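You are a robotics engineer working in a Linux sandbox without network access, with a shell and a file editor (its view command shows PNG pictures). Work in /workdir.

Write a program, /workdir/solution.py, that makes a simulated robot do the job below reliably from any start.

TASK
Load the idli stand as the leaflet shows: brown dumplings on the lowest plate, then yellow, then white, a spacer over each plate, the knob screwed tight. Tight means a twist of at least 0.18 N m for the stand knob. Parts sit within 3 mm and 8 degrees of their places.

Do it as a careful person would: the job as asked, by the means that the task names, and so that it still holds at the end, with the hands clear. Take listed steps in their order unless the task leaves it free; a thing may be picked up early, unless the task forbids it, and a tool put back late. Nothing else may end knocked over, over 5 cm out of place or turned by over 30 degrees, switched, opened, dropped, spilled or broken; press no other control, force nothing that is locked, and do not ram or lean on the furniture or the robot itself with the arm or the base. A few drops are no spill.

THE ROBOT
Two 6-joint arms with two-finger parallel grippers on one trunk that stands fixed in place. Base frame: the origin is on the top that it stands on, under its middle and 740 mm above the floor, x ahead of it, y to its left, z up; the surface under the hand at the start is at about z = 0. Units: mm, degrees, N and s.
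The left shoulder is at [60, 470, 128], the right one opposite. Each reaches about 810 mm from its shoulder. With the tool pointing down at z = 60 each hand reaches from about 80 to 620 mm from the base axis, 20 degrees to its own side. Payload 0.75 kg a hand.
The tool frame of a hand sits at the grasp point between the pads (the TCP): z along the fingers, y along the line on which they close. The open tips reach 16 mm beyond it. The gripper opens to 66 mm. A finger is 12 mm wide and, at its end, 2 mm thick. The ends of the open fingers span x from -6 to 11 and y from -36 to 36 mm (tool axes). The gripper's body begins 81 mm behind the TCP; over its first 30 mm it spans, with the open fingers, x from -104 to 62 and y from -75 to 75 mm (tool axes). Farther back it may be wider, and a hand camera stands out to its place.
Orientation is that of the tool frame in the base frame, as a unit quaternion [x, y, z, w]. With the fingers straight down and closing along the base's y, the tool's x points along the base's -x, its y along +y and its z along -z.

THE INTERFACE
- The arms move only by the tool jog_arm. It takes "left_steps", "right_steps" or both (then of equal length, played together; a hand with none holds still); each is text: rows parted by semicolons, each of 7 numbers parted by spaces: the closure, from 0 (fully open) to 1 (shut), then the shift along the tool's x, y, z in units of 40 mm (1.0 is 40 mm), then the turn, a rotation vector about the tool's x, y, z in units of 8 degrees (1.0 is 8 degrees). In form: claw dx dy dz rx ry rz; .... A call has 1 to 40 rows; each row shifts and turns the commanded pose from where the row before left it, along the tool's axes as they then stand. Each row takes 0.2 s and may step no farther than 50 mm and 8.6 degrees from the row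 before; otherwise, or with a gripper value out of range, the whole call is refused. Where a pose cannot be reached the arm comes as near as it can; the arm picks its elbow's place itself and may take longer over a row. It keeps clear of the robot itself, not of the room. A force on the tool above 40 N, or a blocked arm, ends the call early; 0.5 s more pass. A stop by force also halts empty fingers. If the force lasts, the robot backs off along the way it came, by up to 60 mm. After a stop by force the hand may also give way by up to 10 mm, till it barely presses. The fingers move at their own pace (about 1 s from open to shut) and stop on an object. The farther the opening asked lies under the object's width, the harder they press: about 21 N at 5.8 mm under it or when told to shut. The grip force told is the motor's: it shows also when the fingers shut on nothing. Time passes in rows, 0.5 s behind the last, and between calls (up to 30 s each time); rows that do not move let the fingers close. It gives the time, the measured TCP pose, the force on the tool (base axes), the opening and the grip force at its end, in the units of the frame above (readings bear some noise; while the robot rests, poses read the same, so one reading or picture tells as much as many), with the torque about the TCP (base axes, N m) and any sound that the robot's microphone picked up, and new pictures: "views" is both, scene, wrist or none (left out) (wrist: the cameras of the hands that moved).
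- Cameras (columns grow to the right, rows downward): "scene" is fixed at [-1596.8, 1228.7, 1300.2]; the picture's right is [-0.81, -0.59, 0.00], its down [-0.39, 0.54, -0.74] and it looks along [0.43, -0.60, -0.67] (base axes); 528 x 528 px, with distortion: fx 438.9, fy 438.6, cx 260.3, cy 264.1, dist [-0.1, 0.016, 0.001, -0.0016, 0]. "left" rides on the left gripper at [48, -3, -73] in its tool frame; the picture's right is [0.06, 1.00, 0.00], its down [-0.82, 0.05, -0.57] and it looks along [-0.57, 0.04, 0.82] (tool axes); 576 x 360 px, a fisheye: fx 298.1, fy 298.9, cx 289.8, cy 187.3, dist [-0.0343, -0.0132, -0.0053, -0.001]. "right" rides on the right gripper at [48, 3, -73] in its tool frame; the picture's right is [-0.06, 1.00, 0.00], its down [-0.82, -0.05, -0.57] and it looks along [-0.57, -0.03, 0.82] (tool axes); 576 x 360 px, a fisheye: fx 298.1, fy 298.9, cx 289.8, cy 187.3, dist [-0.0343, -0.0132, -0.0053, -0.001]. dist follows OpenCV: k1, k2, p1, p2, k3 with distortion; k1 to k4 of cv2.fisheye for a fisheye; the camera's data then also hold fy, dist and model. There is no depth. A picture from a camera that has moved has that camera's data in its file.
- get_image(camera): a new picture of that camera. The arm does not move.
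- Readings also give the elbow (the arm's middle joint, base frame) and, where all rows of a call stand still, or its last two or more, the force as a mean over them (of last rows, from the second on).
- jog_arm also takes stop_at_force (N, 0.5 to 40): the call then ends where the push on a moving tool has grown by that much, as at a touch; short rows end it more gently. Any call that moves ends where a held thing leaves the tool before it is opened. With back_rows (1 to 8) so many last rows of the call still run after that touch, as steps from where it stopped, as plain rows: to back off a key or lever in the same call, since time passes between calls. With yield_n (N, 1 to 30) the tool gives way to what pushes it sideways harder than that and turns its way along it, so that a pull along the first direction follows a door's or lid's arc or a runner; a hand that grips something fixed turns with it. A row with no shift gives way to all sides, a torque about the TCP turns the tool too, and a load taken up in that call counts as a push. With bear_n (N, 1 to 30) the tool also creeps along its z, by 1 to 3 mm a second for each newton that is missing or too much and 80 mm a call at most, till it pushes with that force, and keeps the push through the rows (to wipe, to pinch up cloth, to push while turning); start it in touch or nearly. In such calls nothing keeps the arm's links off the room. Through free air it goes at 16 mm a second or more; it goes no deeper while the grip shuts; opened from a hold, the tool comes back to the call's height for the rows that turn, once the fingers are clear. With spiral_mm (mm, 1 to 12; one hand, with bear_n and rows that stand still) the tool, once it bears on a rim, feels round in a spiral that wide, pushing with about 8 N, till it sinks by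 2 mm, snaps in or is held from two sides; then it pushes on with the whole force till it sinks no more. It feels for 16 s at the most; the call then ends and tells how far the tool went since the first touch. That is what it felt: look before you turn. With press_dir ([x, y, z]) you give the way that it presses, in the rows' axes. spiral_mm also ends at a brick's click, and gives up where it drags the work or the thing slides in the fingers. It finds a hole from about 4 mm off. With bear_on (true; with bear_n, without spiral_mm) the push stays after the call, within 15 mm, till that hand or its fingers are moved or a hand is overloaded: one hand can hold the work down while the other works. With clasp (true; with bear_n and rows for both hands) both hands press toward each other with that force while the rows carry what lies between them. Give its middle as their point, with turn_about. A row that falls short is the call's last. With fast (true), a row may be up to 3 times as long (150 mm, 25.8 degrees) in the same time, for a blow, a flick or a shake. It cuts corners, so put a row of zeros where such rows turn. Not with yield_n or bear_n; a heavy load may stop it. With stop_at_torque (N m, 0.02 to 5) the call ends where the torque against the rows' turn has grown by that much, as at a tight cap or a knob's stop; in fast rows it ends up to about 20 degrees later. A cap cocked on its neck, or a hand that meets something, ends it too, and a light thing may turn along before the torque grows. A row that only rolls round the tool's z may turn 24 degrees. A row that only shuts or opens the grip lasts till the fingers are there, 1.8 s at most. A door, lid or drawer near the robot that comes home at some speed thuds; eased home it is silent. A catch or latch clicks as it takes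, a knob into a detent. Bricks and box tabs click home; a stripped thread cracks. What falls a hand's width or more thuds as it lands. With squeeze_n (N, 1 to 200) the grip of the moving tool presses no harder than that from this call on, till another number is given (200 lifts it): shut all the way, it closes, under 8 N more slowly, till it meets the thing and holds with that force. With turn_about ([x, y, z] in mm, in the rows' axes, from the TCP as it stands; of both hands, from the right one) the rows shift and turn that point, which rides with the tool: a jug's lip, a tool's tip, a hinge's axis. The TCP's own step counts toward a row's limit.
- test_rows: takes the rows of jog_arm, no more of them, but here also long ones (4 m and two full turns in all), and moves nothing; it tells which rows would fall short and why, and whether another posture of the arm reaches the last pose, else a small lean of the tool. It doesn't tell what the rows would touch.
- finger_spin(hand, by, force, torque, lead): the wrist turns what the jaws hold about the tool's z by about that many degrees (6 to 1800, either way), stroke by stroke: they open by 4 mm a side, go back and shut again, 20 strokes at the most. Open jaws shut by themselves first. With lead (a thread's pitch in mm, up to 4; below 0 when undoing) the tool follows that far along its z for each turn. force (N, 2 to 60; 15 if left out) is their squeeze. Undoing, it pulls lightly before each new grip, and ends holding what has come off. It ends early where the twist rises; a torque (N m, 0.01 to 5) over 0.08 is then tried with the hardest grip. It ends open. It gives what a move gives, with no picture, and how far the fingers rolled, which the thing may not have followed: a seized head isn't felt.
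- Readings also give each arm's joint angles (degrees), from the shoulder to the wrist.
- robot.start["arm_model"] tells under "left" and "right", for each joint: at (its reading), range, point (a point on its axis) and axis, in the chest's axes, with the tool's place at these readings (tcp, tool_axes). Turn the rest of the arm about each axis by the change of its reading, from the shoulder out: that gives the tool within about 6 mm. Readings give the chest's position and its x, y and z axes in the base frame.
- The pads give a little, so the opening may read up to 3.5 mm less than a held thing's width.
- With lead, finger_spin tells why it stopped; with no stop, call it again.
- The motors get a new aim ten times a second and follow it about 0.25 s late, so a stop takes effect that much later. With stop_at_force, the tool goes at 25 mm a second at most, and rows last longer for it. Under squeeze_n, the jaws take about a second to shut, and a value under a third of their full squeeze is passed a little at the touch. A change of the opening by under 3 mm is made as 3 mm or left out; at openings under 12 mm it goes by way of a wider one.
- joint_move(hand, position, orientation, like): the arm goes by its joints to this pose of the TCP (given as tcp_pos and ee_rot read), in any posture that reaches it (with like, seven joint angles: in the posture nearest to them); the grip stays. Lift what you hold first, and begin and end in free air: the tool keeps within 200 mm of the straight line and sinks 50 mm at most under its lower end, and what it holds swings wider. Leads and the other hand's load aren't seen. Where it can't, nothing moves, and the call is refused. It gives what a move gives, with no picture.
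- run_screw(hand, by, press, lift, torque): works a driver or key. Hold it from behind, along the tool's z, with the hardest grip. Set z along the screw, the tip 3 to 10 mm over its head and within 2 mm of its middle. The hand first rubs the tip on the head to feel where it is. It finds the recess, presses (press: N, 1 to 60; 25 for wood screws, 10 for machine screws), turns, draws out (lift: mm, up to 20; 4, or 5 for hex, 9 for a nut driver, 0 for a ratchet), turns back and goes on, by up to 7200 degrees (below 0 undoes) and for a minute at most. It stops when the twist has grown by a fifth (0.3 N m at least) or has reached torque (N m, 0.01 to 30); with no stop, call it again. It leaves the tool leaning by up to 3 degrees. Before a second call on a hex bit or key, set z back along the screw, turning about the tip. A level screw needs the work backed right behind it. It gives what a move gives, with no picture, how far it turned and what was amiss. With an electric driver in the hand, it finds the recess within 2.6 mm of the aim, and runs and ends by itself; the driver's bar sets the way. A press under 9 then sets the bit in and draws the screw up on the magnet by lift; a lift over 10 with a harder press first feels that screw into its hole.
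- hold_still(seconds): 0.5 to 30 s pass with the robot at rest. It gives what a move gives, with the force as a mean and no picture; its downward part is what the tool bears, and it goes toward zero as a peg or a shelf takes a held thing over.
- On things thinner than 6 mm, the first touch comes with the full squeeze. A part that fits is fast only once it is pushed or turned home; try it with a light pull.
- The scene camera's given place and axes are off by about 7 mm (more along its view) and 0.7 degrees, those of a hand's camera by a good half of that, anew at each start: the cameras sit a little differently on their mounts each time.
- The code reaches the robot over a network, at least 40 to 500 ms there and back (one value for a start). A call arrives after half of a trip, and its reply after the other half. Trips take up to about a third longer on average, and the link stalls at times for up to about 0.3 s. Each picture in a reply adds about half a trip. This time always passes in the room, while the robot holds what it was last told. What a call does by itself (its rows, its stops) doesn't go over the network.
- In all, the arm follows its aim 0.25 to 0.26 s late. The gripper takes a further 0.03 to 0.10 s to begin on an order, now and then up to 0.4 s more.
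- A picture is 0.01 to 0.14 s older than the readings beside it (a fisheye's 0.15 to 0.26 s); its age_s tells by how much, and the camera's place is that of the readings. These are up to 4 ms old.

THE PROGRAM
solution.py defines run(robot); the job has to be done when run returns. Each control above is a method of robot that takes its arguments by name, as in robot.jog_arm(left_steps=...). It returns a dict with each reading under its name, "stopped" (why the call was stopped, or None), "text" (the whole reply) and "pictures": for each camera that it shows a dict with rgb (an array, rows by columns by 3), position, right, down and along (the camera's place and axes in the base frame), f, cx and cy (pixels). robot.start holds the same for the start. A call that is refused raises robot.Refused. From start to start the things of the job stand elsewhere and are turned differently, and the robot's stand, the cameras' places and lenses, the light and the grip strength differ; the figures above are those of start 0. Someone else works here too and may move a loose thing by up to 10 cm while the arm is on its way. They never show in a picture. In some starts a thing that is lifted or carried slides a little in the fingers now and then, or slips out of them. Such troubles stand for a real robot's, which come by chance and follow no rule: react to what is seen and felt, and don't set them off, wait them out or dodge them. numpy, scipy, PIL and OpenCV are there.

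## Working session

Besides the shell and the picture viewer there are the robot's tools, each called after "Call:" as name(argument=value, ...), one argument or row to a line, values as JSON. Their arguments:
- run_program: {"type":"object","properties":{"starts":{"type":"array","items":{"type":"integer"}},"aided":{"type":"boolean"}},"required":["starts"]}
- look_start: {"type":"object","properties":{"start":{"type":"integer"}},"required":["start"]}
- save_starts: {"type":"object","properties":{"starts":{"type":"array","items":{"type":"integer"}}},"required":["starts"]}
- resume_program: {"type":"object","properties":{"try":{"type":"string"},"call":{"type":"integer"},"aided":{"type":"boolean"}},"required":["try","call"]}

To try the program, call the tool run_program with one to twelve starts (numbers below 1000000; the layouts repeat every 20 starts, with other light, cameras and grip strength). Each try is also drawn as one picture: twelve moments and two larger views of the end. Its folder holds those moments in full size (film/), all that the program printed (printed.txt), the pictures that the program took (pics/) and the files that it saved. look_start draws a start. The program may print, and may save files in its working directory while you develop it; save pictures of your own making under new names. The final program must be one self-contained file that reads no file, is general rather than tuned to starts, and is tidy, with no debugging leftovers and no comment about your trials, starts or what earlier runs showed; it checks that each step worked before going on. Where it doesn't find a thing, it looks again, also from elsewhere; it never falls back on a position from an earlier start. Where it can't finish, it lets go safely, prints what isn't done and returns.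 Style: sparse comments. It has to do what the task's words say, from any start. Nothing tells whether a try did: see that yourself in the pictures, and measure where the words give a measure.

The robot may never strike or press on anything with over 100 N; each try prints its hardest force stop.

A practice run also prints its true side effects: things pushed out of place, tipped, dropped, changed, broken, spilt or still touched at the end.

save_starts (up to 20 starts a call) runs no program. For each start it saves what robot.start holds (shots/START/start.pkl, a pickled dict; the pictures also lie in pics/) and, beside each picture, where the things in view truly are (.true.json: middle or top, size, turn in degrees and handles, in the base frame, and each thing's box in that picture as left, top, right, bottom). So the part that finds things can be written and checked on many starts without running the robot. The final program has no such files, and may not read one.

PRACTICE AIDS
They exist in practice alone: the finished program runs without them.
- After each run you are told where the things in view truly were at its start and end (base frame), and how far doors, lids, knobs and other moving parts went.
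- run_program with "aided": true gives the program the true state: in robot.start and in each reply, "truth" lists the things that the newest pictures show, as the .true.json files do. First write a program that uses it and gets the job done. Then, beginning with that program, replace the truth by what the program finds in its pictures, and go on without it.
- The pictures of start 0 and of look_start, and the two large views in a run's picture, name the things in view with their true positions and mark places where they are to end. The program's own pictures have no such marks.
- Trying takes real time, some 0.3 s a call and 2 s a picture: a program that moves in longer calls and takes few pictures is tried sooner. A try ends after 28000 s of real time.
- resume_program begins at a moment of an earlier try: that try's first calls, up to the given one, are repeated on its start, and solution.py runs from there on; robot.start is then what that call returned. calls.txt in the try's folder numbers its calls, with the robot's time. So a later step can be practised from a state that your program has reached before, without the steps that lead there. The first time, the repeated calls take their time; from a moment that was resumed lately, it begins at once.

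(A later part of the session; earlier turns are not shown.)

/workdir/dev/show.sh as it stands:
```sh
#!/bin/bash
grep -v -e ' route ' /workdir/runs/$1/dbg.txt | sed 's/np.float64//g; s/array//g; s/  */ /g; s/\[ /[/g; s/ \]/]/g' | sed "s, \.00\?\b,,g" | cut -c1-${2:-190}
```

```bash
cd /workdir/dev; ./show.sh 031_start101 170 | grep -B6 -A12 'missed by' | cut -c1-170; ./show.sh 031_start112 170 | awk '$1>=276 && $1<=315' | cut -c1-170;  ./show.sh 031_start100 170 | awk '$1>=735' | cut -c1-170; ./show.sh 031_start100 | grep stroke | awk '{printf "%s ", $4}'
```

```text
289 445.5 RESULT yellow [-0.04 0.58 0.] yello off 1.0 1.0 z 90 tilt 2
289 445.5 SNAP 289 8
289 445.5 choose right dumpling 15.17 13.82 20.00 130.00 10
294 456.6 refind dumpling [-0.58 0.18 0.] 0.83 1.00 T(0.6 -0.1 0.3 t0)
296 460.0 settled 1
297 464.1 shut 0.00 [-0.2 -0.31 0.22]
298 466.2 SETBACK the dumpling was missed by the fingers 
301 473.1 SNAP 301 8
311 487.2 examine dumpling [407.94 -326.11 4.] 3
311 487.2 SNAP 311 8
323 506.1 examine dumpling [392.17 -387.22 7.8] 3 [393.54 -389.52 5.12] 5.12 0.00 -2.32 0.87 [4.69 0.22 -0.83] T(-0.1 0.4 -0.8 t0)
323 506.1 SNAP 323 8
323 506.1 choose right dumpling 15.16 13.82 10.00 130.00 10
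327 512.4 refind dumpling [-0.53 0.39 0.] 0.88 1.00 T(0.4 -0.0 -0.8 t0)
328 514.8 settled 0
329 517.0 shut 33.50 [-0.92 -0.51 -1.16]
332 520.0 inhand dumpling [0.08 0.18 0.59] [0. -0. -0.] 0.70 0.70 T(0.5 -0.1 -1.0 t0)
336 529.0 inhand dumpling [0.13 -1.04 0.36] [-0. 0. -0.] 0.55 0.55 T(-1.0 -0.7 0.4 t0)
336 529.0 sight right plate [-0.65 0.73 0.] 0.45 0.65 29.32 5 -2.20 T(0.3 -0.1 0.0 y1 t2)
277 384.9 sight left plate [1.7 3.21 0.] 0.77 0.98 89.22 12 -0.01 T(0.2 1.0 0.0 y0 t0)
279 386.2 sight right plate [-0.27 0.5 0.] 0.69 1.00 89.40 11 0.54 T(0.4 0.5 0.0 y0 t0)
279 386.2 inspect [-1.14 -0.31 0.] 0.76 1.00 brown off -0.9 -0.9 z 42 tilt 0
279 386.2 inspect [0.63 -0.43 0.] 0.77 1.00 brown off 1.1 -1.1 z 42 tilt 0
279 386.2 inspect [-0.37 -0.31 0.] 0.73 1.00 brown off -0.3 -1.0 z 42 tilt 0
279 386.2 choose left plate 13.27 14.87 -105.00 -75.00 33
283 392.0 refind plate [0.97 1.08 0.] 0.68 0.87 T(-0.8 -1.7 0.0 y-0 t0)
285 394.7 settled 1
286 395.9 shut 17.60 [1.72 -0.93 0.07]
287 398.0 HALT stopped in row 5 (left hand): the held thing left the tool; the commanded pose is now the measured one []
288 399.1 SETBACK the left hand was stopped: stopped in row 5 (left hand): the held thing left the tool; the commanded pose is now the measured one 
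291 405.1 SNAP 291 6
304 422.5 examine plate [440.1 263.92 4.] 3 [440.31 263.98 4.28] 4.28 0.29 -253.86 12 [0. 0. 0.] T(-0.1 -0.7 -0.3 y-0 t0)
304 422.5 SNAP 304 6
307 426.9 sight left plate [0.18 -0.04 0.] 0.75 0.99 89.27 12 0.26 T(-0.0 0.9 0.0 y0 t0)
309 428.2 sight right plate [-0.02 0.71 0.] 0.68 1.00 89.34 11 -0.58 T(0.0 0.4 0.0 y0 t0)
309 428.2 inspect [-1.56 -0.07 0.] 0.77 1.00 brown off -0.9 -0.9 z 42 tilt 0
309 428.2 inspect [0.57 -0.51 0.] 0.74 1.00 brown off 1.1 -1.1 z 42 tilt 0
309 428.2 inspect [-0.2 -0.49 0.] 0.66 1.00 brown off -0.3 -1.0 z 42 tilt 0
309 428.2 choose left plate 13.26 14.88 -90.00 -70.00 33
313 433.9 refind plate [0.56 0.25 0.] 0.65 0.85 T(-0.7 -1.0 -0.3 y0 t0)
314 435.9 settled 0
315 437.1 shut 18.20 [-0.79 -0.97 -0.19]
738 1080.8 SNAP 738 17
743 1091.3 sight right plate [-0.9 -1.16 0.] 0.72 1.00 68.00 11 0.13 T(-0.1 -0.2 0.0 y-0 t0)
743 1091.3 inspect [1.22 1.51 0.] 0.44 1.00 white off 0.4 1.3 z 141 tilt 0
743 1091.3 inspect [0.69 0.55 0.] 0.58 1.00 white off 0.2 -0.3 z 141 tilt 0
743 1091.3 inspect [-0.5 -0.55 0.] 0.89 1.00 white off -0.6 0.0 z 141 tilt 0
746 1094.5 sight right plate [-0.57 0.24 0.] 0.68 1.00 67.98 9 0.67 T(0.5 -0.5 0.0 y-0 t0)
746 1094.5 on rod knob [0.73 -0.09 -0.37] 0.78 1.00 14.08 [4.41 0.05 -0.07] T(-0.2 -0.4 -0.1 t0)
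0.02 0.03 0.03 0.01 0.02 0.00 0.03 0.02 0.02 -0.01 0.00 0.04 0.01 0.03 0.01 0.04 0.01 0.06 0.00 0.00 0.05 -0.02 0.20 
```

```bash
cd /workdir; wc -l src/*.py; cat src/j_job.py
```

```text
  105 src/a_head.py
  133 src/b_arm.py
  127 src/c_view.py
  345 src/d_find.py
  104 src/e_cal.py
  107 src/f_plan.py
  101 src/g_hold.py
  333 src/h_scene.py
  180 src/i_hand.py
  391 src/j_job.py
 1926 total


# ---------------------------------------------------------------- the job

ORDER = [name for colour in ("brown", "yellow", "white") for name in ("plate", colour, colour, colour, "spacer")] + ["knob"]
FIRST_SEAT, STOREY, KNOB_SEAT = 20.0, 50.0, 170.0
NEAR_ENOUGH = 485.0
KNOB_GRIP = 189.0
# Twists on the knob (N m) at which the free stand turns along and at which the knob is tight with a good margin.
SNUG, TIGHT = 0.13, 0.35
# The bearing from the rod at which the left hand can press on the top plate.
LAND = 80.0
PROBES = [(0, 0), (0, 0)] + [p[:2] for p in circle(2.2, 0, 4)] + [p[:2] for p in circle(3.5, 0, 6, 30)]
PATIENCE = 18


class Job(Hands):
    def __init__(self, robot):
        super().__init__(robot)
        self.yaw, self.drag, self.tight, self.done = 0.0, 0.0, False, False

    def remaining(self):
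        """The parts that have yet to go on, in their order."""
        names = [self.name(thing) for thing in self.stack]
        return [name for k, name in enumerate(ORDER) if ORDER[:k].count(name) >= names.count(name)]

    def seat(self, kind):
        """The height at which the next part of this kind comes to rest on the rod."""
        plates = sum(thing.kind == "plate" for thing in self.stack)
        return {"plate": FIRST_SEAT + STOREY * plates, "spacer": self.top.p[2] + HUB_TOP, "knob": KNOB_SEAT + 7}[kind]

    def bring_stand(self):
        """Set the stand nearer to the right arm if that can't reach all over it."""
        arm, stand = self.right, self.stack[0]
        self.locate(arm)
        if norm((stand.p - SHOULDER["right"])[:2]) < NEAR_ENOUGH and stand.p[0] > 275:
            return
        grid = np.stack(np.meshgrid(np.arange(100, 500, 4.0), np.arange(-260, 200, 4.0), [0.0]), -1)[:, :, 0]
        free = 4 * ndimage.distance_transform_edt(self.bare(grid))
        far = norm((grid - SHOULDER["right"])[..., :2], axis=-1)
        cost = norm(grid - stand.p, axis=-1) + 8 * np.maximum(far - NEAR_ENOUGH + 15, 0) + 4 * np.maximum(290 - grid[..., 0], 0)
        cost = np.where(free < 61, np.inf, cost + 10 * np.maximum(68 - free, 0) + np.maximum(80 - free, 0))
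        place = grid[best(-cost)]
        dbg('place', stand.p, place, far[best(-cost)], free[best(-cost)])
        if np.isfinite(cost.min()) and norm(place - stand.p) > 14:
            self.set_stand(place, self.fetch(arm, stand, Thing("stand", place), 20, lift=28))
            self.locate(arm)

    def best_yaw(self):
        """The first plate's yaw at which the right hand gets best into the wells of the two low plates."""
        angles = np.arange(0, 360, 15)
        wells = [self.axis(FIRST_SEAT + STOREY * storey + 2) + 41 * level(angle + 60 * (1 - storey)) for storey in (0, 1) for angle in angles]
        worst = np.reshape([self.merits(self.right, Thing("dumpling", well), [], 35).max() for well in wells], (6, -1)).min(0)
        dbg('yaws', worst)
        return angles[(worst - np.abs(wrap(angles[:8], 120)) / 100).argmax()]

    def inspect(self, view):
        """Make sure that the dumplings on the top plate still sit in the middles of their wells."""
        for dumpling in self.filling:
            found = fit_outline(view, dumpling, [2, 2, 0, 0, 0, 0])
            dbg('inspect', found.p - dumpling.p, found.score, found.seen, seated(found, self.top))
            if found.seen > 0.7 and dumpling.troubles < 3 and (found.score < 0.4 or norm(found.p - dumpling.p) > 2.6):
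                self.doubt(dumpling, "has shifted in its well")

    # The rod

    def probe(self, arm, tip):
        """Lower the held part gently from over the rod's tip; tells whether the rod went in."""
        arm.go(tip, 50)
        arm.settle(0.7, 1.5)
        tip = arm.stance()
        for depth in (14, 19, 24):
            arm.go(tip - depth * RAISE, 30, free=False)
            dbg('probe', depth, arm.miss(), arm.hold.thing().p[2], tr(arm.hold.thing()), tr(self.stack[0]))
            if arm.hold.thing().p[2] < ROD_TOP - 5:
                return True
            if arm.miss()[2] > 10:
                break
        arm.go(tip + 10 * RAISE, 50)
        return False

    def find_rod(self, arm, over):
        """Bring the held part on to the rod's tip. over(z) is the stance that holds it on the axis at that height."""
        self.travel(arm, over(ROD_TOP + 16))
        for offset in PROBES:
            arm.hold.measure()
            moved = self.watch(self.other(arm))
            if moved > 25:
                raise Trouble("the stand has been moved")
            if moved > 10 or abs(over(0)[3] - arm.stance()[3]) > 4:
                self.travel(arm, over(ROD_TOP + 16))
            if self.probe(arm, over(ROD_TOP + 5) + [*offset, 0, 0, 0]):
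                return
        raise Trouble("the %s doesn't go on the rod" % arm.hold.kind)

    def thread(self, arm, thing, seat):
        """Take a plate or a spacer and slide it down the rod."""
        heading = self.fetch(arm, thing, Thing(thing.kind, self.axis(seat), turn(2, np.radians(self.yaw))), ROD_TOP + 16 - seat)
        hold = arm.hold

        def over(z):
            twist = wrap(self.yaw - hold.thing().yaw + arm.stance()[3] - heading, 120) if thing.kind == "plate" else 0
            return hold.stance(self.axis(z), heading + twist)

        if not self.threaded(hold):
            self.find_rod(arm, over)
        for z in (max(ROD_TOP - 45, seat), seat):
            arm.go(over(z), 80, free=False)
            dbg('down', arm.miss())
            if arm.miss()[2] > 16:
                raise Trouble("the %s sticks on the rod" % thing.kind)
            hold.measure()
        for _ in range(2):
            gap, twist = hold.thing().p[2] - seat, over(0)[3] - arm.stance()[3]
            if gap > 2 or abs(twist) > 2:
                arm.go(over(seat - min(arm.miss()[2], 10)), 40, free=False)
        self.leave(arm, self.stack, self.axis(seat))

    def on_rod(self, view, thing):
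        """A plate, spacer or knob as a view shows it near its supposed place on the rod, or None."""
        if thing.kind == "plate":
            found = fit_holes(view, thing)
            dbg('on rod', *([found.p - thing.p, found.score] if found else []))
            return found if found and found.score > 6 and abs(found.p[2] - thing.p[2]) < 8 else None
        starts = [Thing(thing.kind, thing.p, turn(2, np.radians(yaw))) for yaw in (0, 15, 30)]
        found = max((fit_outline(view, start, [0.8, 0.8, 1.5, 0, 0, 6]) for start in starts), key=lambda fit: fit.score)
        shade = tint(view, patch(view, found.middle, 7))
        dbg('on rod', thing.kind, found.p - thing.p, found.score, found.seen, found.yaw, shade, tr(found))
        return found if found.score > 0.5 and coloured_like(thing.kind, shade) else None

    def retrieve(self, name):
        """Find a missing thing; one that was lost over the rod may have slid down it."""
        kind = "dumpling" if name in SHADES else name
        if kind != "dumpling" and self.remaining()[:1] == [kind] and kind in self.hints and self.off_axis(self.hints[kind]) < 30:
            thing = Thing(kind, self.axis(self.seat(kind)))
            for heading in (0, 40):
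                view = self.look_at(self.arm_for(kind), thing.middle, heading, 12, 210)
                found = view and self.on_rod(view, thing)
                if found:
                    self.stack.append(Thing(kind, thing.p, found.R))
                    return
        self.search(kind)

    # Plates, dumplings and spacers

    def add_plate(self, plate):
        if len(self.stack) == 1:
            self.bring_stand()
            self.stand_by(self.left)
            self.yaw = self.best_yaw()
        self.inspect(self.prepare(self.left))
        if len(self.stack) > 1:
            self.yaw = self.top.yaw + 60
        self.thread(self.left, plate, self.seat("plate"))

    def check_plate(self):
        """Make sure that the newest plate is down on its seat, and turn it if it isn't staggered as it should be."""
        plate = self.top
        holes = fit_holes(self.prepare(self.right), plate)
        if holes and holes.score > 8 and holes.p[2] > plate.p[2] + 6:
            raise Trouble("the plate is not down on its seat")
        if abs(wrap(plate.yaw - self.yaw, 120)) > 3 and plate.troubles < 5:
            plate.troubles += 1
            self.prepare(self.left)
            self.thread(self.left, plate, plate.p[2])
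            self.check_plate()

    def add_dumpling(self, dumpling):
        arm, plate = self.right, self.top
        if not self.filling:
            self.check_plate()
        empty = set(range(3)) - {thing.well for thing in self.filling}
        dumpling.well = max(empty, key=lambda k: norm(plate.at(WELLS[k]) - SHOULDER["right"]))
        well = WELLS[dumpling.well]
        heading = self.fetch(arm, dumpling, Thing("dumpling", plate.at(well)), 35)
        self.travel(arm, arm.hold.stance(plate.at(well) + 32 * UP, heading))
        before = plate.at(well)
        if not self.note_top(arm.hold.measure()):
            self.watch(self.left)
        if norm(plate.at(well) - before) > 12:
            raise Trouble("the stand has been moved")
        for attempt in range(6):
            arm.go(arm.hold.stance(plate.at(well) + 2 * UP, heading), 45)
            arm.settle(0.7, 2.0)
            pitch = arm.stance()[4]
            self.leave(arm, self.stack, plate.at(well))
            view = arm.look()
            self.note_top(view)
            found = self.refind(view, dumpling)
            if not found:
                self.doubt(dumpling, "is not in its well")
            dbg('RESULT', self.name(dumpling), found.p - dumpling.p, seated(found, plate))
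            if norm(found.p - dumpling.p) < 1.5 + 0.18 * attempt:
                return
            if attempt < 5:
                dumpling.p = found.p + UP
                self.grasp(arm, dumpling, grasp_at(dumpling, heading, pitch))
                arm.go(arm.stance() + 14 * RAISE, 45)
        self.doubt(dumpling, "doesn't sit in the middle of its well")

    def add_spacer(self, spacer):
        self.inspect(self.prepare(self.right))
        self.thread(self.right, spacer, self.seat("spacer"))
        if not self.on_rod(self.right.look(), spacer):
            self.forget(spacer)
            raise Trouble("the spacer is not on its seat")

    # The knob

    def add_knob(self, knob):
        arm = self.right
        self.inspect(self.prepare(arm))
        heading = self.fetch(arm, knob, Thing("knob", self.axis(KNOB_SEAT)), 30)
        self.find_rod(arm, lambda z: arm.hold.stance(self.axis(z), heading))
        arm.roll(135 - np.degrees(arm.goal[5]))
        self.leave(arm, self.stack, self.axis(self.seat("knob")))

    @property
    def knob(self):
        return next(thing for thing in self.stack if thing.kind == "knob")

    def shut_on_knob(self):
        """Grip the knob and bear down on it a little."""
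        arm = self.right
        arm.go(np.r_[self.axis(KNOB_GRIP), arm.stance()[3], 0], 70, free=False)
        arm.settle(0.8, 1.5)
        arm.grip(0)
        dbg('knob grip', arm.width, arm.miss(), arm.pose()[0])
        if not GRIP["knob"].least < arm.width < GRIP["knob"].most:
            raise Trouble("the fingers missed the knob")
        arm.go(arm.stance() - 3 * RAISE, 30, free=False)

    def reach_knob(self, roll):
        """Grip the knob on the rod by two flats, with the wrist rolled about this far."""
        arm = self.right
        heading = bearing(self.axis(0) - SHOULDER["right"]) - roll
        self.travel(arm, np.r_[self.axis(KNOB_GRIP + 50), heading, 0], GRIP["knob"].loose)
        found = self.on_rod(arm.look(), self.knob)
        if not found:
            self.forget(self.knob)
            raise Trouble("the knob is not on the rod")
        heading += wrap(found.yaw + 22.5 - heading, 45)
        arm.go(np.r_[self.axis(KNOB_GRIP + 50), heading, 0], 150)
        self.drag = np.mean([arm.roll(angle) * np.sign(angle) for angle in (8, 8, -8, -8)])
        dbg('friction', self.drag)
        self.shut_on_knob()

    def let_knob_go(self):
        self.right.grip(GRIP["knob"].loose)
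        self.right.go(self.right.stance() + 50 * RAISE, 70)

    def run_down(self):
        """Turn the knob, stroke by stroke, till it bears on the spacer."""
        arm = self.right
        self.locate(arm)
        self.reach_knob(-130)
        for _ in range(13):
            for _ in range(3):
                twist = arm.roll(90) - self.drag
                dbg('stroke', twist, arm.miss())
                if twist > SNUG:
                    self.let_knob_go()
                    self.knob.p[2] = KNOB_SEAT
                    return
            arm.grip(GRIP["knob"].loose)
            arm.roll(-270)
            self.shut_on_knob()
        raise Trouble("the knob doesn't screw down")

    def wrench(self, angle):
        """Turn the gripped knob by small steps, till it is tight or starts to slip; gives the greatest twist."""
        arm, most = self.right, 0.0
        start, width = arm.pose()[0], arm.width
        for _ in range(int(angle / 8)):
            twist = arm.roll(8) - self.drag
            dbg('wrench', twist, arm.width, np.degrees(arm.q[5]), arm.pose()[0] - start)
            if norm(arm.pose()[0] - start) > 3.5 or abs(arm.width - width) > 1.5:
                break
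            most = max(most, twist)
            if most > TIGHT:
                break
        return most

    def steady_stand(self):
        """Press the left fingertips on the top plate, between two dumplings."""
        arm, land = self.left, LAND + wrap(self.top.yaw - LAND, 120)
        stance = np.r_[self.top.at(SHEET * UP) + 48 * level(land) - facing(land - 180, 68) @ [8, 0, 16], land - 180, 68]
        self.travel(arm, ahead(stance, -90) + 25 * RAISE, 0)
        arm.go(stance + 12 * RAISE, 60)
        arm.settle(1.5, 3.0)
        arm.go(stance - 30 * RAISE, 25, free=False)
        dbg('press', arm.miss(), arm.reply['left_ft_force'])
        if arm.miss()[2] < 18:
            raise Trouble("the left hand doesn't bear on the plate")

    def tighten(self):
        """Run the knob down, turn the stand by it till the left hand can steady the top plate, and twist the knob tight."""
        arm, twists = self.right, []
        self.travel(self.left, PARK["left"])
        self.run_down()
        for _ in range(7):
            self.locate(arm)
            spin = (self.top.yaw - LAND + 15) % 120 - 15
            if spin > 15:
                self.reach_knob(-spin / 2)
                self.wrench(spin + 8)
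            else:
                self.reach_knob(55)
                self.steady_stand()
                twists.append(self.wrench(160 - np.degrees(arm.goal[5])))
                arm.grip(GRIP["knob"].loose)
                self.left.go(self.left.stance() + 45 * RAISE, 40)
                self.left.go(ahead(self.left.stance(), -90), 90)
            self.let_knob_go()
            if twists and max(twists) > TIGHT - 0.02 * (len(twists) - 1):
                self.tight = True
                return
        raise Trouble("the knob is not tight")

    def check_all(self):
        self.travel(self.left, PARK["left"])
        self.inspect(self.locate(self.right))
        view = self.look_at(self.right, self.axis(150), 0, 25, 220)
        found = view and self.note_top(view) and self.on_rod(view, self.knob)
        if found and found.p[2] > KNOB_SEAT + 3:
            self.tight = False
            raise Trouble("the knob is not down on its seat")
        self.done = True

    # The whole

    def add(self, name):
        """Put the next part on: of several, one that lies on something first, a fallen or troublesome one last."""
        thing = min((thing for thing in self.loose if self.name(thing) == name),
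                    key=lambda t: (t.floor < TRAY_FLOOR + 8, t.troubles // 2, t.lying, abs(t.p[1])))
        try:
            if thing.lying and thing.kind in SMALL:
                self.stand_up(thing)
            else:
                getattr(self, "add_" + thing.kind)(thing)
        except Trouble:
            thing.troubles += 1
            raise

    def step(self):
        doubtful = [thing for thing in self.loose if thing.doubtful]
        missing = [name for name in NEEDED if self.surplus(name) < 0]
        if not self.places:
            self.survey()
            gauge(self)
        elif doubtful:
            self.examine(doubtful[0])
        elif missing:
            self.retrieve(missing[0])
        elif self.remaining():
            self.add(self.remaining()[0])
        elif not self.tight:
            self.tighten()
        else:
            self.check_all()

    def work(self):
        """Go on, step by step, till the job is done or many steps in a row have brought nothing."""
        most, idle, upset = 0, 0, False
        while not self.done and idle < PATIENCE:
            try:
                if upset:
                    self.recover()
                upset = False
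                snap(self)
                self.step()
            except Exception as trouble:
                print("Setback: %s" % trouble)
                dbg('SETBACK', trouble, '' if isinstance(trouble, Trouble) else _tb.format_exc())
                upset = True
            most, idle = max(most, len(self.stack)), 0 if len(self.stack) > most else idle + 1
        if upset:
            with suppress(Exception):
                self.recover()


def run(robot):
    job = Job(robot)
    try:
        job.work()
    finally:
        job.retire()
    if job.done:
        print("The stand is loaded and its knob is tight.")
    else:
        print("Not done: %s." % ", ".join(job.remaining() + ["tightening the knob"] * (not job.tight) + ["the last check"]))
```

```bash
cd /workdir; cat src/i_hand.py; cat src/g_hold.py
```

```text
# ---------------------------------------------------------------- taking and leaving

TIPPING = np.array([-46, -38, -20, 0, 20, 38, 45, 52])
CLEAR_HEIGHT = 220.0


class Hands(Bench):
    """Picks things up, sets them down, stands fallen ones up and gets the hands free after a setback."""

    def refind(self, view, thing):
        """A thing as a close view shows it, or None."""
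        found = fit_outline(view, thing, [2, 2, 0, 0, 0, 2 if thing.kind == "plate" else 8 * (thing.kind == "knob" or thing.lying)])
        dbg('refind', thing.kind, found.p - thing.p, found.score, found.seen, tr(found))
        return found if found.score > 0.45 else None

    def review(self, view, thing):
        """Take a thing's place from the last view before the grip, and make sure that nothing has been put beside it."""
        if thing.kind == "stand":
            rod = fit_outline(view, thing, [1.5, 1.5, 0, 0, 0, 0], [lathe((100, 4), (ROD_TOP, 4))])
            dbg('rod', rod.p - thing.p, rod.score)
            if rod.score < 0.5:
                raise Trouble("the stand is not where it was")
            return
        found = self.refind(view, thing)
        if not found or norm(found.p - thing.p) > 7:
            self.doubt(thing, "is not where it was")
        thing.p[:2], thing.R = found.p[:2], found.R
        for kind in SMALL if thing.kind in SMALL else ():
            for other in self.strangers(view, kind):
                if norm(other.p - thing.p) < 90:
                    self.doubt(other, "beside it is new there")

    def grasp(self, arm, thing, stance):
        grip = GRIP[thing.kind]
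        arm.go(stance, 90)
        arm.settle(1.0)
        arm.grip(0, grip.squeeze)
        dbg('shut', arm.width, arm.miss())
        if not grip.least < arm.width < grip.most:
            arm.grip(grip.wide)
            self.doubt(thing, "was missed by the fingers")
        self.forget(thing)
        arm.hold = Hold(arm, thing)

    def take(self, arm, thing, heading, pitch, lift=45.0):
        self.travel(arm, ahead(grasp_at(thing, heading, pitch), -65), GRIP[thing.kind].wide)
        self.review(arm.look(), thing)
        grasp = grasp_at(thing, heading, pitch)
        self.grasp(arm, thing, grasp)
        arm.go(grasp + lift * RAISE, 80)
        arm.learn(np.abs(arm.way) > 0.9, 0.6)
        if thing.kind != "stand":
            arm.hold.measure()

    def fetch(self, arm, thing, target, rise, lift=45.0):
        """Pick a thing up in a grip that suits the target; gives the heading for setting it down."""
        heading, then, pitch = self.choose(arm, thing, target, rise)
        if thing.kind == "knob":
            heading += wrap(thing.yaw + 22.5 - heading, 45)
        self.take(arm, thing, heading, pitch, lift)
        return then

    def draw(self, arm, end):
        """Move straight toward a stance, as far as there is room."""
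        stances = np.linspace(arm.stance(), end, 15)
        gaps = self.room(arm).clearance(arm, arm.joints(stances), hand_points(arm.width, arm.hold.load if arm.hold else None))
        count = np.argmin(np.r_[gaps[1:] > min(gaps[0], 4) - 2.5, False])
        dbg('draw short', count, gaps) if count < 14 else None
        if count:
            arm.go(stances[count], 80)
            arm.learn(np.abs(arm.way) > 0.9, 0.5)

    def leave(self, arm, things, p=None):
        """Let the held thing join these things, upright at p or else in doubt, and draw the fingers back."""
        thing, now, grip = arm.hold.taken, arm.hold.thing(), GRIP[arm.hold.kind]
        dbg('leave', thing.kind, now.p - (0 if p is None else p), 'miss', arm.miss(), tr(now))
        thing.p, thing.R = (now.p, now.R) if p is None else (np.array(p, float), turn(2, np.radians(now.yaw)))
        thing.doubtful = p is None
        arm.grip(grip.loose)
        arm.hold = None
        things.append(thing)
        self.draw(arm, ahead(arm.stance(), -grip.approach))

    def set_down(self, arm, place, heading, pitch):
        self.travel(arm, arm.hold.resting(place, heading, pitch) + 30 * RAISE)
        arm.hold.measure()
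        arm.go(arm.hold.resting(place, heading, pitch) + 1.5 * RAISE, 45)
        arm.settle(1.5, 1.5)
        self.leave(arm, self.loose)

    def set_stand(self, place, heading):
        arm = self.right
        arm.go(arm.hold.stance(place + 20 * UP, heading), 70)
        arm.settle(2.0)
        arm.go(arm.hold.stance(place - 5 * UP, heading), 30)
        self.leave(arm, self.stack, place)

    def vacancies(self, arm, thing, pitches):
        """The places on the tray that have fallen free, and the merits of the grips there."""
        kinds = [thing.kind] + ["dumpling"] * (thing.kind in SMALL)
        places = [Thing(thing.kind, place.p) for place in self.places if place.kind in kinds]
        others = np.array([post for other in self.loose + self.stack if other is not thing for post in posts_of(other)])
        places = [place for place in places if (norm(others[:, :2] - place.p[:2], axis=1) - others[:, 2]).min() > POST[thing.kind][0][0] + 3]
        if not places:
            raise Trouble("there is no free place for the %s" % thing.kind)
        return [place.p for place in places], np.array([self.merits(arm, place, [thing], 35, pitches) for place in places])

    def threaded(self, hold):
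        p = hold.thing().p
        return self.off_axis(p) < 6 and p[2] < ROD_TOP

    def put_back(self, arm):
        hold = arm.hold
        if hold.kind == "stand":
            self.set_stand(hold.taken.p, arm.stance()[3])
            return
        if self.threaded(hold):
            arm.go(arm.stance() + (ROD_TOP + 16 - hold.thing().p[2]) * RAISE, 60)
        pitch = np.clip(wrap(hold.stance(UP, 0)[4]), TIPPING[0], TIPPING[-1])
        places, merits = self.vacancies(arm, hold.taken, [pitch])
        k, _, j = best(merits - np.abs(HEADINGS - arm.stance()[3]) / 60)
        if not np.isfinite(merits.max()):
            raise Trouble("the %s can't be put back" % hold.kind)
        self.set_down(arm, places[k], HEADINGS[j], pitch)

    def stand_up(self, thing):
        """Turn a fallen thing up by taking it from one side and leaving it from the other, or first lay it where that can be done."""
        arm = self.right
        take = self.merits(arm, thing, [thing], 45, TIPPING)
        places, put = self.vacancies(arm, thing, TIPPING)
        off = thing.lean - HEADINGS
        square = np.abs(wrap(off, 180)) < 2.6
        swing = np.cos(np.radians(off))[:, None] * (TIPPING - TIPPING[:, None])[:, None]
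        rest = np.abs(thing.tilt - 90 * (thing.tilt > 150) - swing)
        able = square[:, None] & (rest < (33 if thing.kind == "dumpling" else 16))
        total = np.where(able, take[..., None] + put.max((0, 2)) - rest, -np.inf)
        if np.isfinite(total.max()):
            first, i, second = best(total)
            k, j = best(put[:, second] - np.abs(HEADINGS - HEADINGS[i]) / 120)
        else:
            leans = np.arange(0, 360, 5)
            forward_, backward = (np.abs(wrap(HEADINGS - leans[:, None] - half)) < 1 for half in (0, 180))
            later = np.maximum(np.where(forward_, put[:, :1], -np.inf), np.where(backward, put[:, -1:], -np.inf)).max(2)
            later = later[:, np.round((off[:, None] + HEADINGS) / 5).astype(int) % len(leans)]
            take = take - np.where(square, 0, 5 if thing.kind == "dumpling" else np.inf)
            total = take[:, :, None] + put[:, :, None] + later[:, None] - np.abs(HEADINGS - HEADINGS[:, None]) / 120
            k, first, i, j = best(total)
            second = first
        dbg('stand up', thing.kind, thing.tilt, thing.lean, total.max(), HEADINGS[i], TIPPING[first], places[k], HEADINGS[j], TIPPING[second])
        if not np.isfinite(total.max()):
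            raise Trouble("the fallen %s can't be taken" % thing.kind)
        self.take(arm, thing, HEADINGS[i], TIPPING[first])
        self.set_down(arm, places[k], HEADINGS[j], TIPPING[second])

    def recover(self):
        """Get both hands empty and above everything."""
        for arm in (self.right, self.left):
            arm.note(self.robot.hold_still(seconds=1.0))
            if arm.hold and not arm.hold.firm:
                print("The %s slipped out of the fingers." % arm.hold.kind)
                self.hints[arm.hold.kind], arm.hold = arm.hold.thing().p, None
            if arm.hold:
                self.put_back(arm)
            elif arm.closure == 1 and arm.width > 4:
                arm.grip(arm.width + 14)
            if arm.stance()[2] < CLEAR_HEIGHT - 5:
                self.draw(arm, arm.stance() + (CLEAR_HEIGHT - arm.stance()[2]) * RAISE)

    def retire(self):
        """Park the hands; what one still holds is lowered as far as there is room and let go."""
        for arm in (self.right, self.left):
            with suppress(Trouble, self.robot.Refused):
                self.travel(arm, np.r_[PARK[arm.side][:4], arm.stance()[4] if arm.hold else 0])
            if arm.hold:
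                with suppress(Trouble, self.robot.Refused):
                    self.draw(arm, arm.stance() - arm.hold.thing().floor * RAISE)
                with suppress(Trouble, self.robot.Refused):
                    self.leave(arm, self.loose)


# ---------------------------------------------------------------- holding things

# Height of the pads above the thing's foot, openings for taking and leaving it, widths that mean it is held,
# squeeze, length of the straight way in and out, and the pitches to choose from.
Grip = namedtuple("Grip", "height wide loose least most squeeze approach pitches")
GRIP = {
    "plate": Grip(23, 42, 34, 14, 21, 200, 65, [42, 45, 38, 33]),
    "dumpling": Grip(16, 56, 47, 28, 40, 4, 65, [0, -5, 5, -10, 10, -15, 15, -21, 22, -27, 29, 36]),
    "spacer": Grip(15, 42, 32, 15, 22, 200, 65, [28, 33, 38]),
    "knob": Grip(16, 52, 46, 25, 35, 200, 40, [0]),
    "stand": Grip(130, 48, 40, 4, 11, 200, 65, [35, 42, 28]),
}
POST = {"plate": [(76, 12), (9, 28)], "dumpling": [(18.5, 22), (12, 31), (4, 37)], "spacer": [(9.5, 22)], "knob": [(16, 23)],
        "stand": [(60, 3), (10, 20), (4, ROD_TOP)]}
PAD = np.array([2.7, 0.0, 9.0])


def ahead(stance, distance):
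    """The stance moved along the fingers."""
    stance = np.array(stance, float)
    stance[..., :3] += distance * facing(stance[..., 3], stance[..., 4])[..., 2]
    return stance


def grasp_at(thing, heading, pitch):
    heading, pitch = np.broadcast_arrays(np.asarray(heading, float), np.asarray(pitch, float))
    point = thing.middle if thing.lying else thing.at(GRIP[thing.kind].height * UP)
    point[2] = max(point[2], thing.floor + 11)
    pad = PAD * [thing.kind != "knob", 1, 1]
    return np.concatenate([point - facing(heading, pitch) @ pad, heading[..., None], pitch[..., None]], -1)


def posts_of(thing):
    if thing.lying or thing.doubtful and thing.kind in SMALL:
        return [(*thing.middle[:2], 19, thing.middle[2] + 20)]
    return [(*thing.p[:2], radius, thing.p[2] + top) for radius, top in POST[thing.kind]]


class Hold:
    """How a thing sits in the fingers."""

    def __init__(self, arm, thing):
        self.arm, self.kind, self.taken = arm, thing.kind, thing
        self.note(thing)
        pad = self.p + GRIP[self.kind].height * self.R[:, 2]
        if self.kind != "dumpling":
            self.R = rotvec(np.cross(self.R[:, 2], unit(self.R[:, 2] * [1, 0, 1]))) @ self.R
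        self.p = pad * [1, 0, 1] - GRIP[self.kind].height * self.R[:, 2]

    def note(self, thing):
        p, R = self.arm.pose()
        self.p, self.R = R.T @ (thing.p - p), R.T @ thing.R

    def thing(self):
        p, R = self.arm.pose()
        return Thing(self.kind, p + R @ self.p, R @ self.R)

    @property
    def firm(self):
        return GRIP[self.kind].least < self.arm.width < GRIP[self.kind].most

    @property
    def load(self):
        return self.p + np.vstack([circle(radius, z, 14) for radius, top in POST[self.kind] for z in (0, top)]) @ self.R.T

    def resting(self, place, heading, pitch):
        """The stance in which the thing rests on a place, whichever way up this pitch brings it."""
        R = facing(heading, pitch)
        thing = Thing(self.kind, R @ self.p, R @ self.R)
        return np.r_[place - [*thing.middle[:2], thing.floor], heading, pitch]

    def stance(self, p, heading):
        """The stance in which the thing stands upright at p."""
        pitch = np.degrees(np.arctan2(-self.R[0, 2], -self.R[2, 2]))
        return np.r_[p - facing(heading, pitch) @ self.p, heading, pitch]

    def measure(self):
        """See how the thing sits now; gives the view."""
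        view = self.arm.look()
        if not self.firm:
            raise Trouble("the %s is not in the fingers" % self.kind)
        thing, pad, none = self.thing(), view.tool_p + view.tool_R @ PAD, np.zeros(3)
        y = view.tool_R[:, 1]
        spin, tip, sink = np.r_[none, thing.R[:, 2]], np.r_[none, y], np.r_[-UP, none]
        spread, slips = [np.r_[0.6 * y, none], 1.2 * sink], [0 * spin, 4 * sink]
        if self.kind in ("plate", "dumpling"):
            spread.append(np.r_[(1.5 if self.kind == "plate" else 0.4) * np.cross(y, UP), none])
        if self.kind != "dumpling":
            spread.append(2 * tip)
            slips += [7 * tip, -7 * tip]
        if self.kind in ("plate", "knob"):
            spread.append(4 * spin)
            slips += [angle * spin for angle in (-18, -9, 9, 18)]
        fits = [fit_outline(view, shifted(thing, slip, pad), spread, pivot=pad) for slip in slips]
        p, R = self.p, self.R
        thing = max(fits, key=lambda fit: fit.score + (0.05 if self.kind == "dumpling" else 0.02) * (fit is fits[0]))
        self.note(thing)
        dbg('inhand', self.kind, self.p - p, np.degrees(Rotation.from_matrix(self.R @ R.T).as_rotvec()), thing.score, fits[0].score, tr(thing))
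        return view
```

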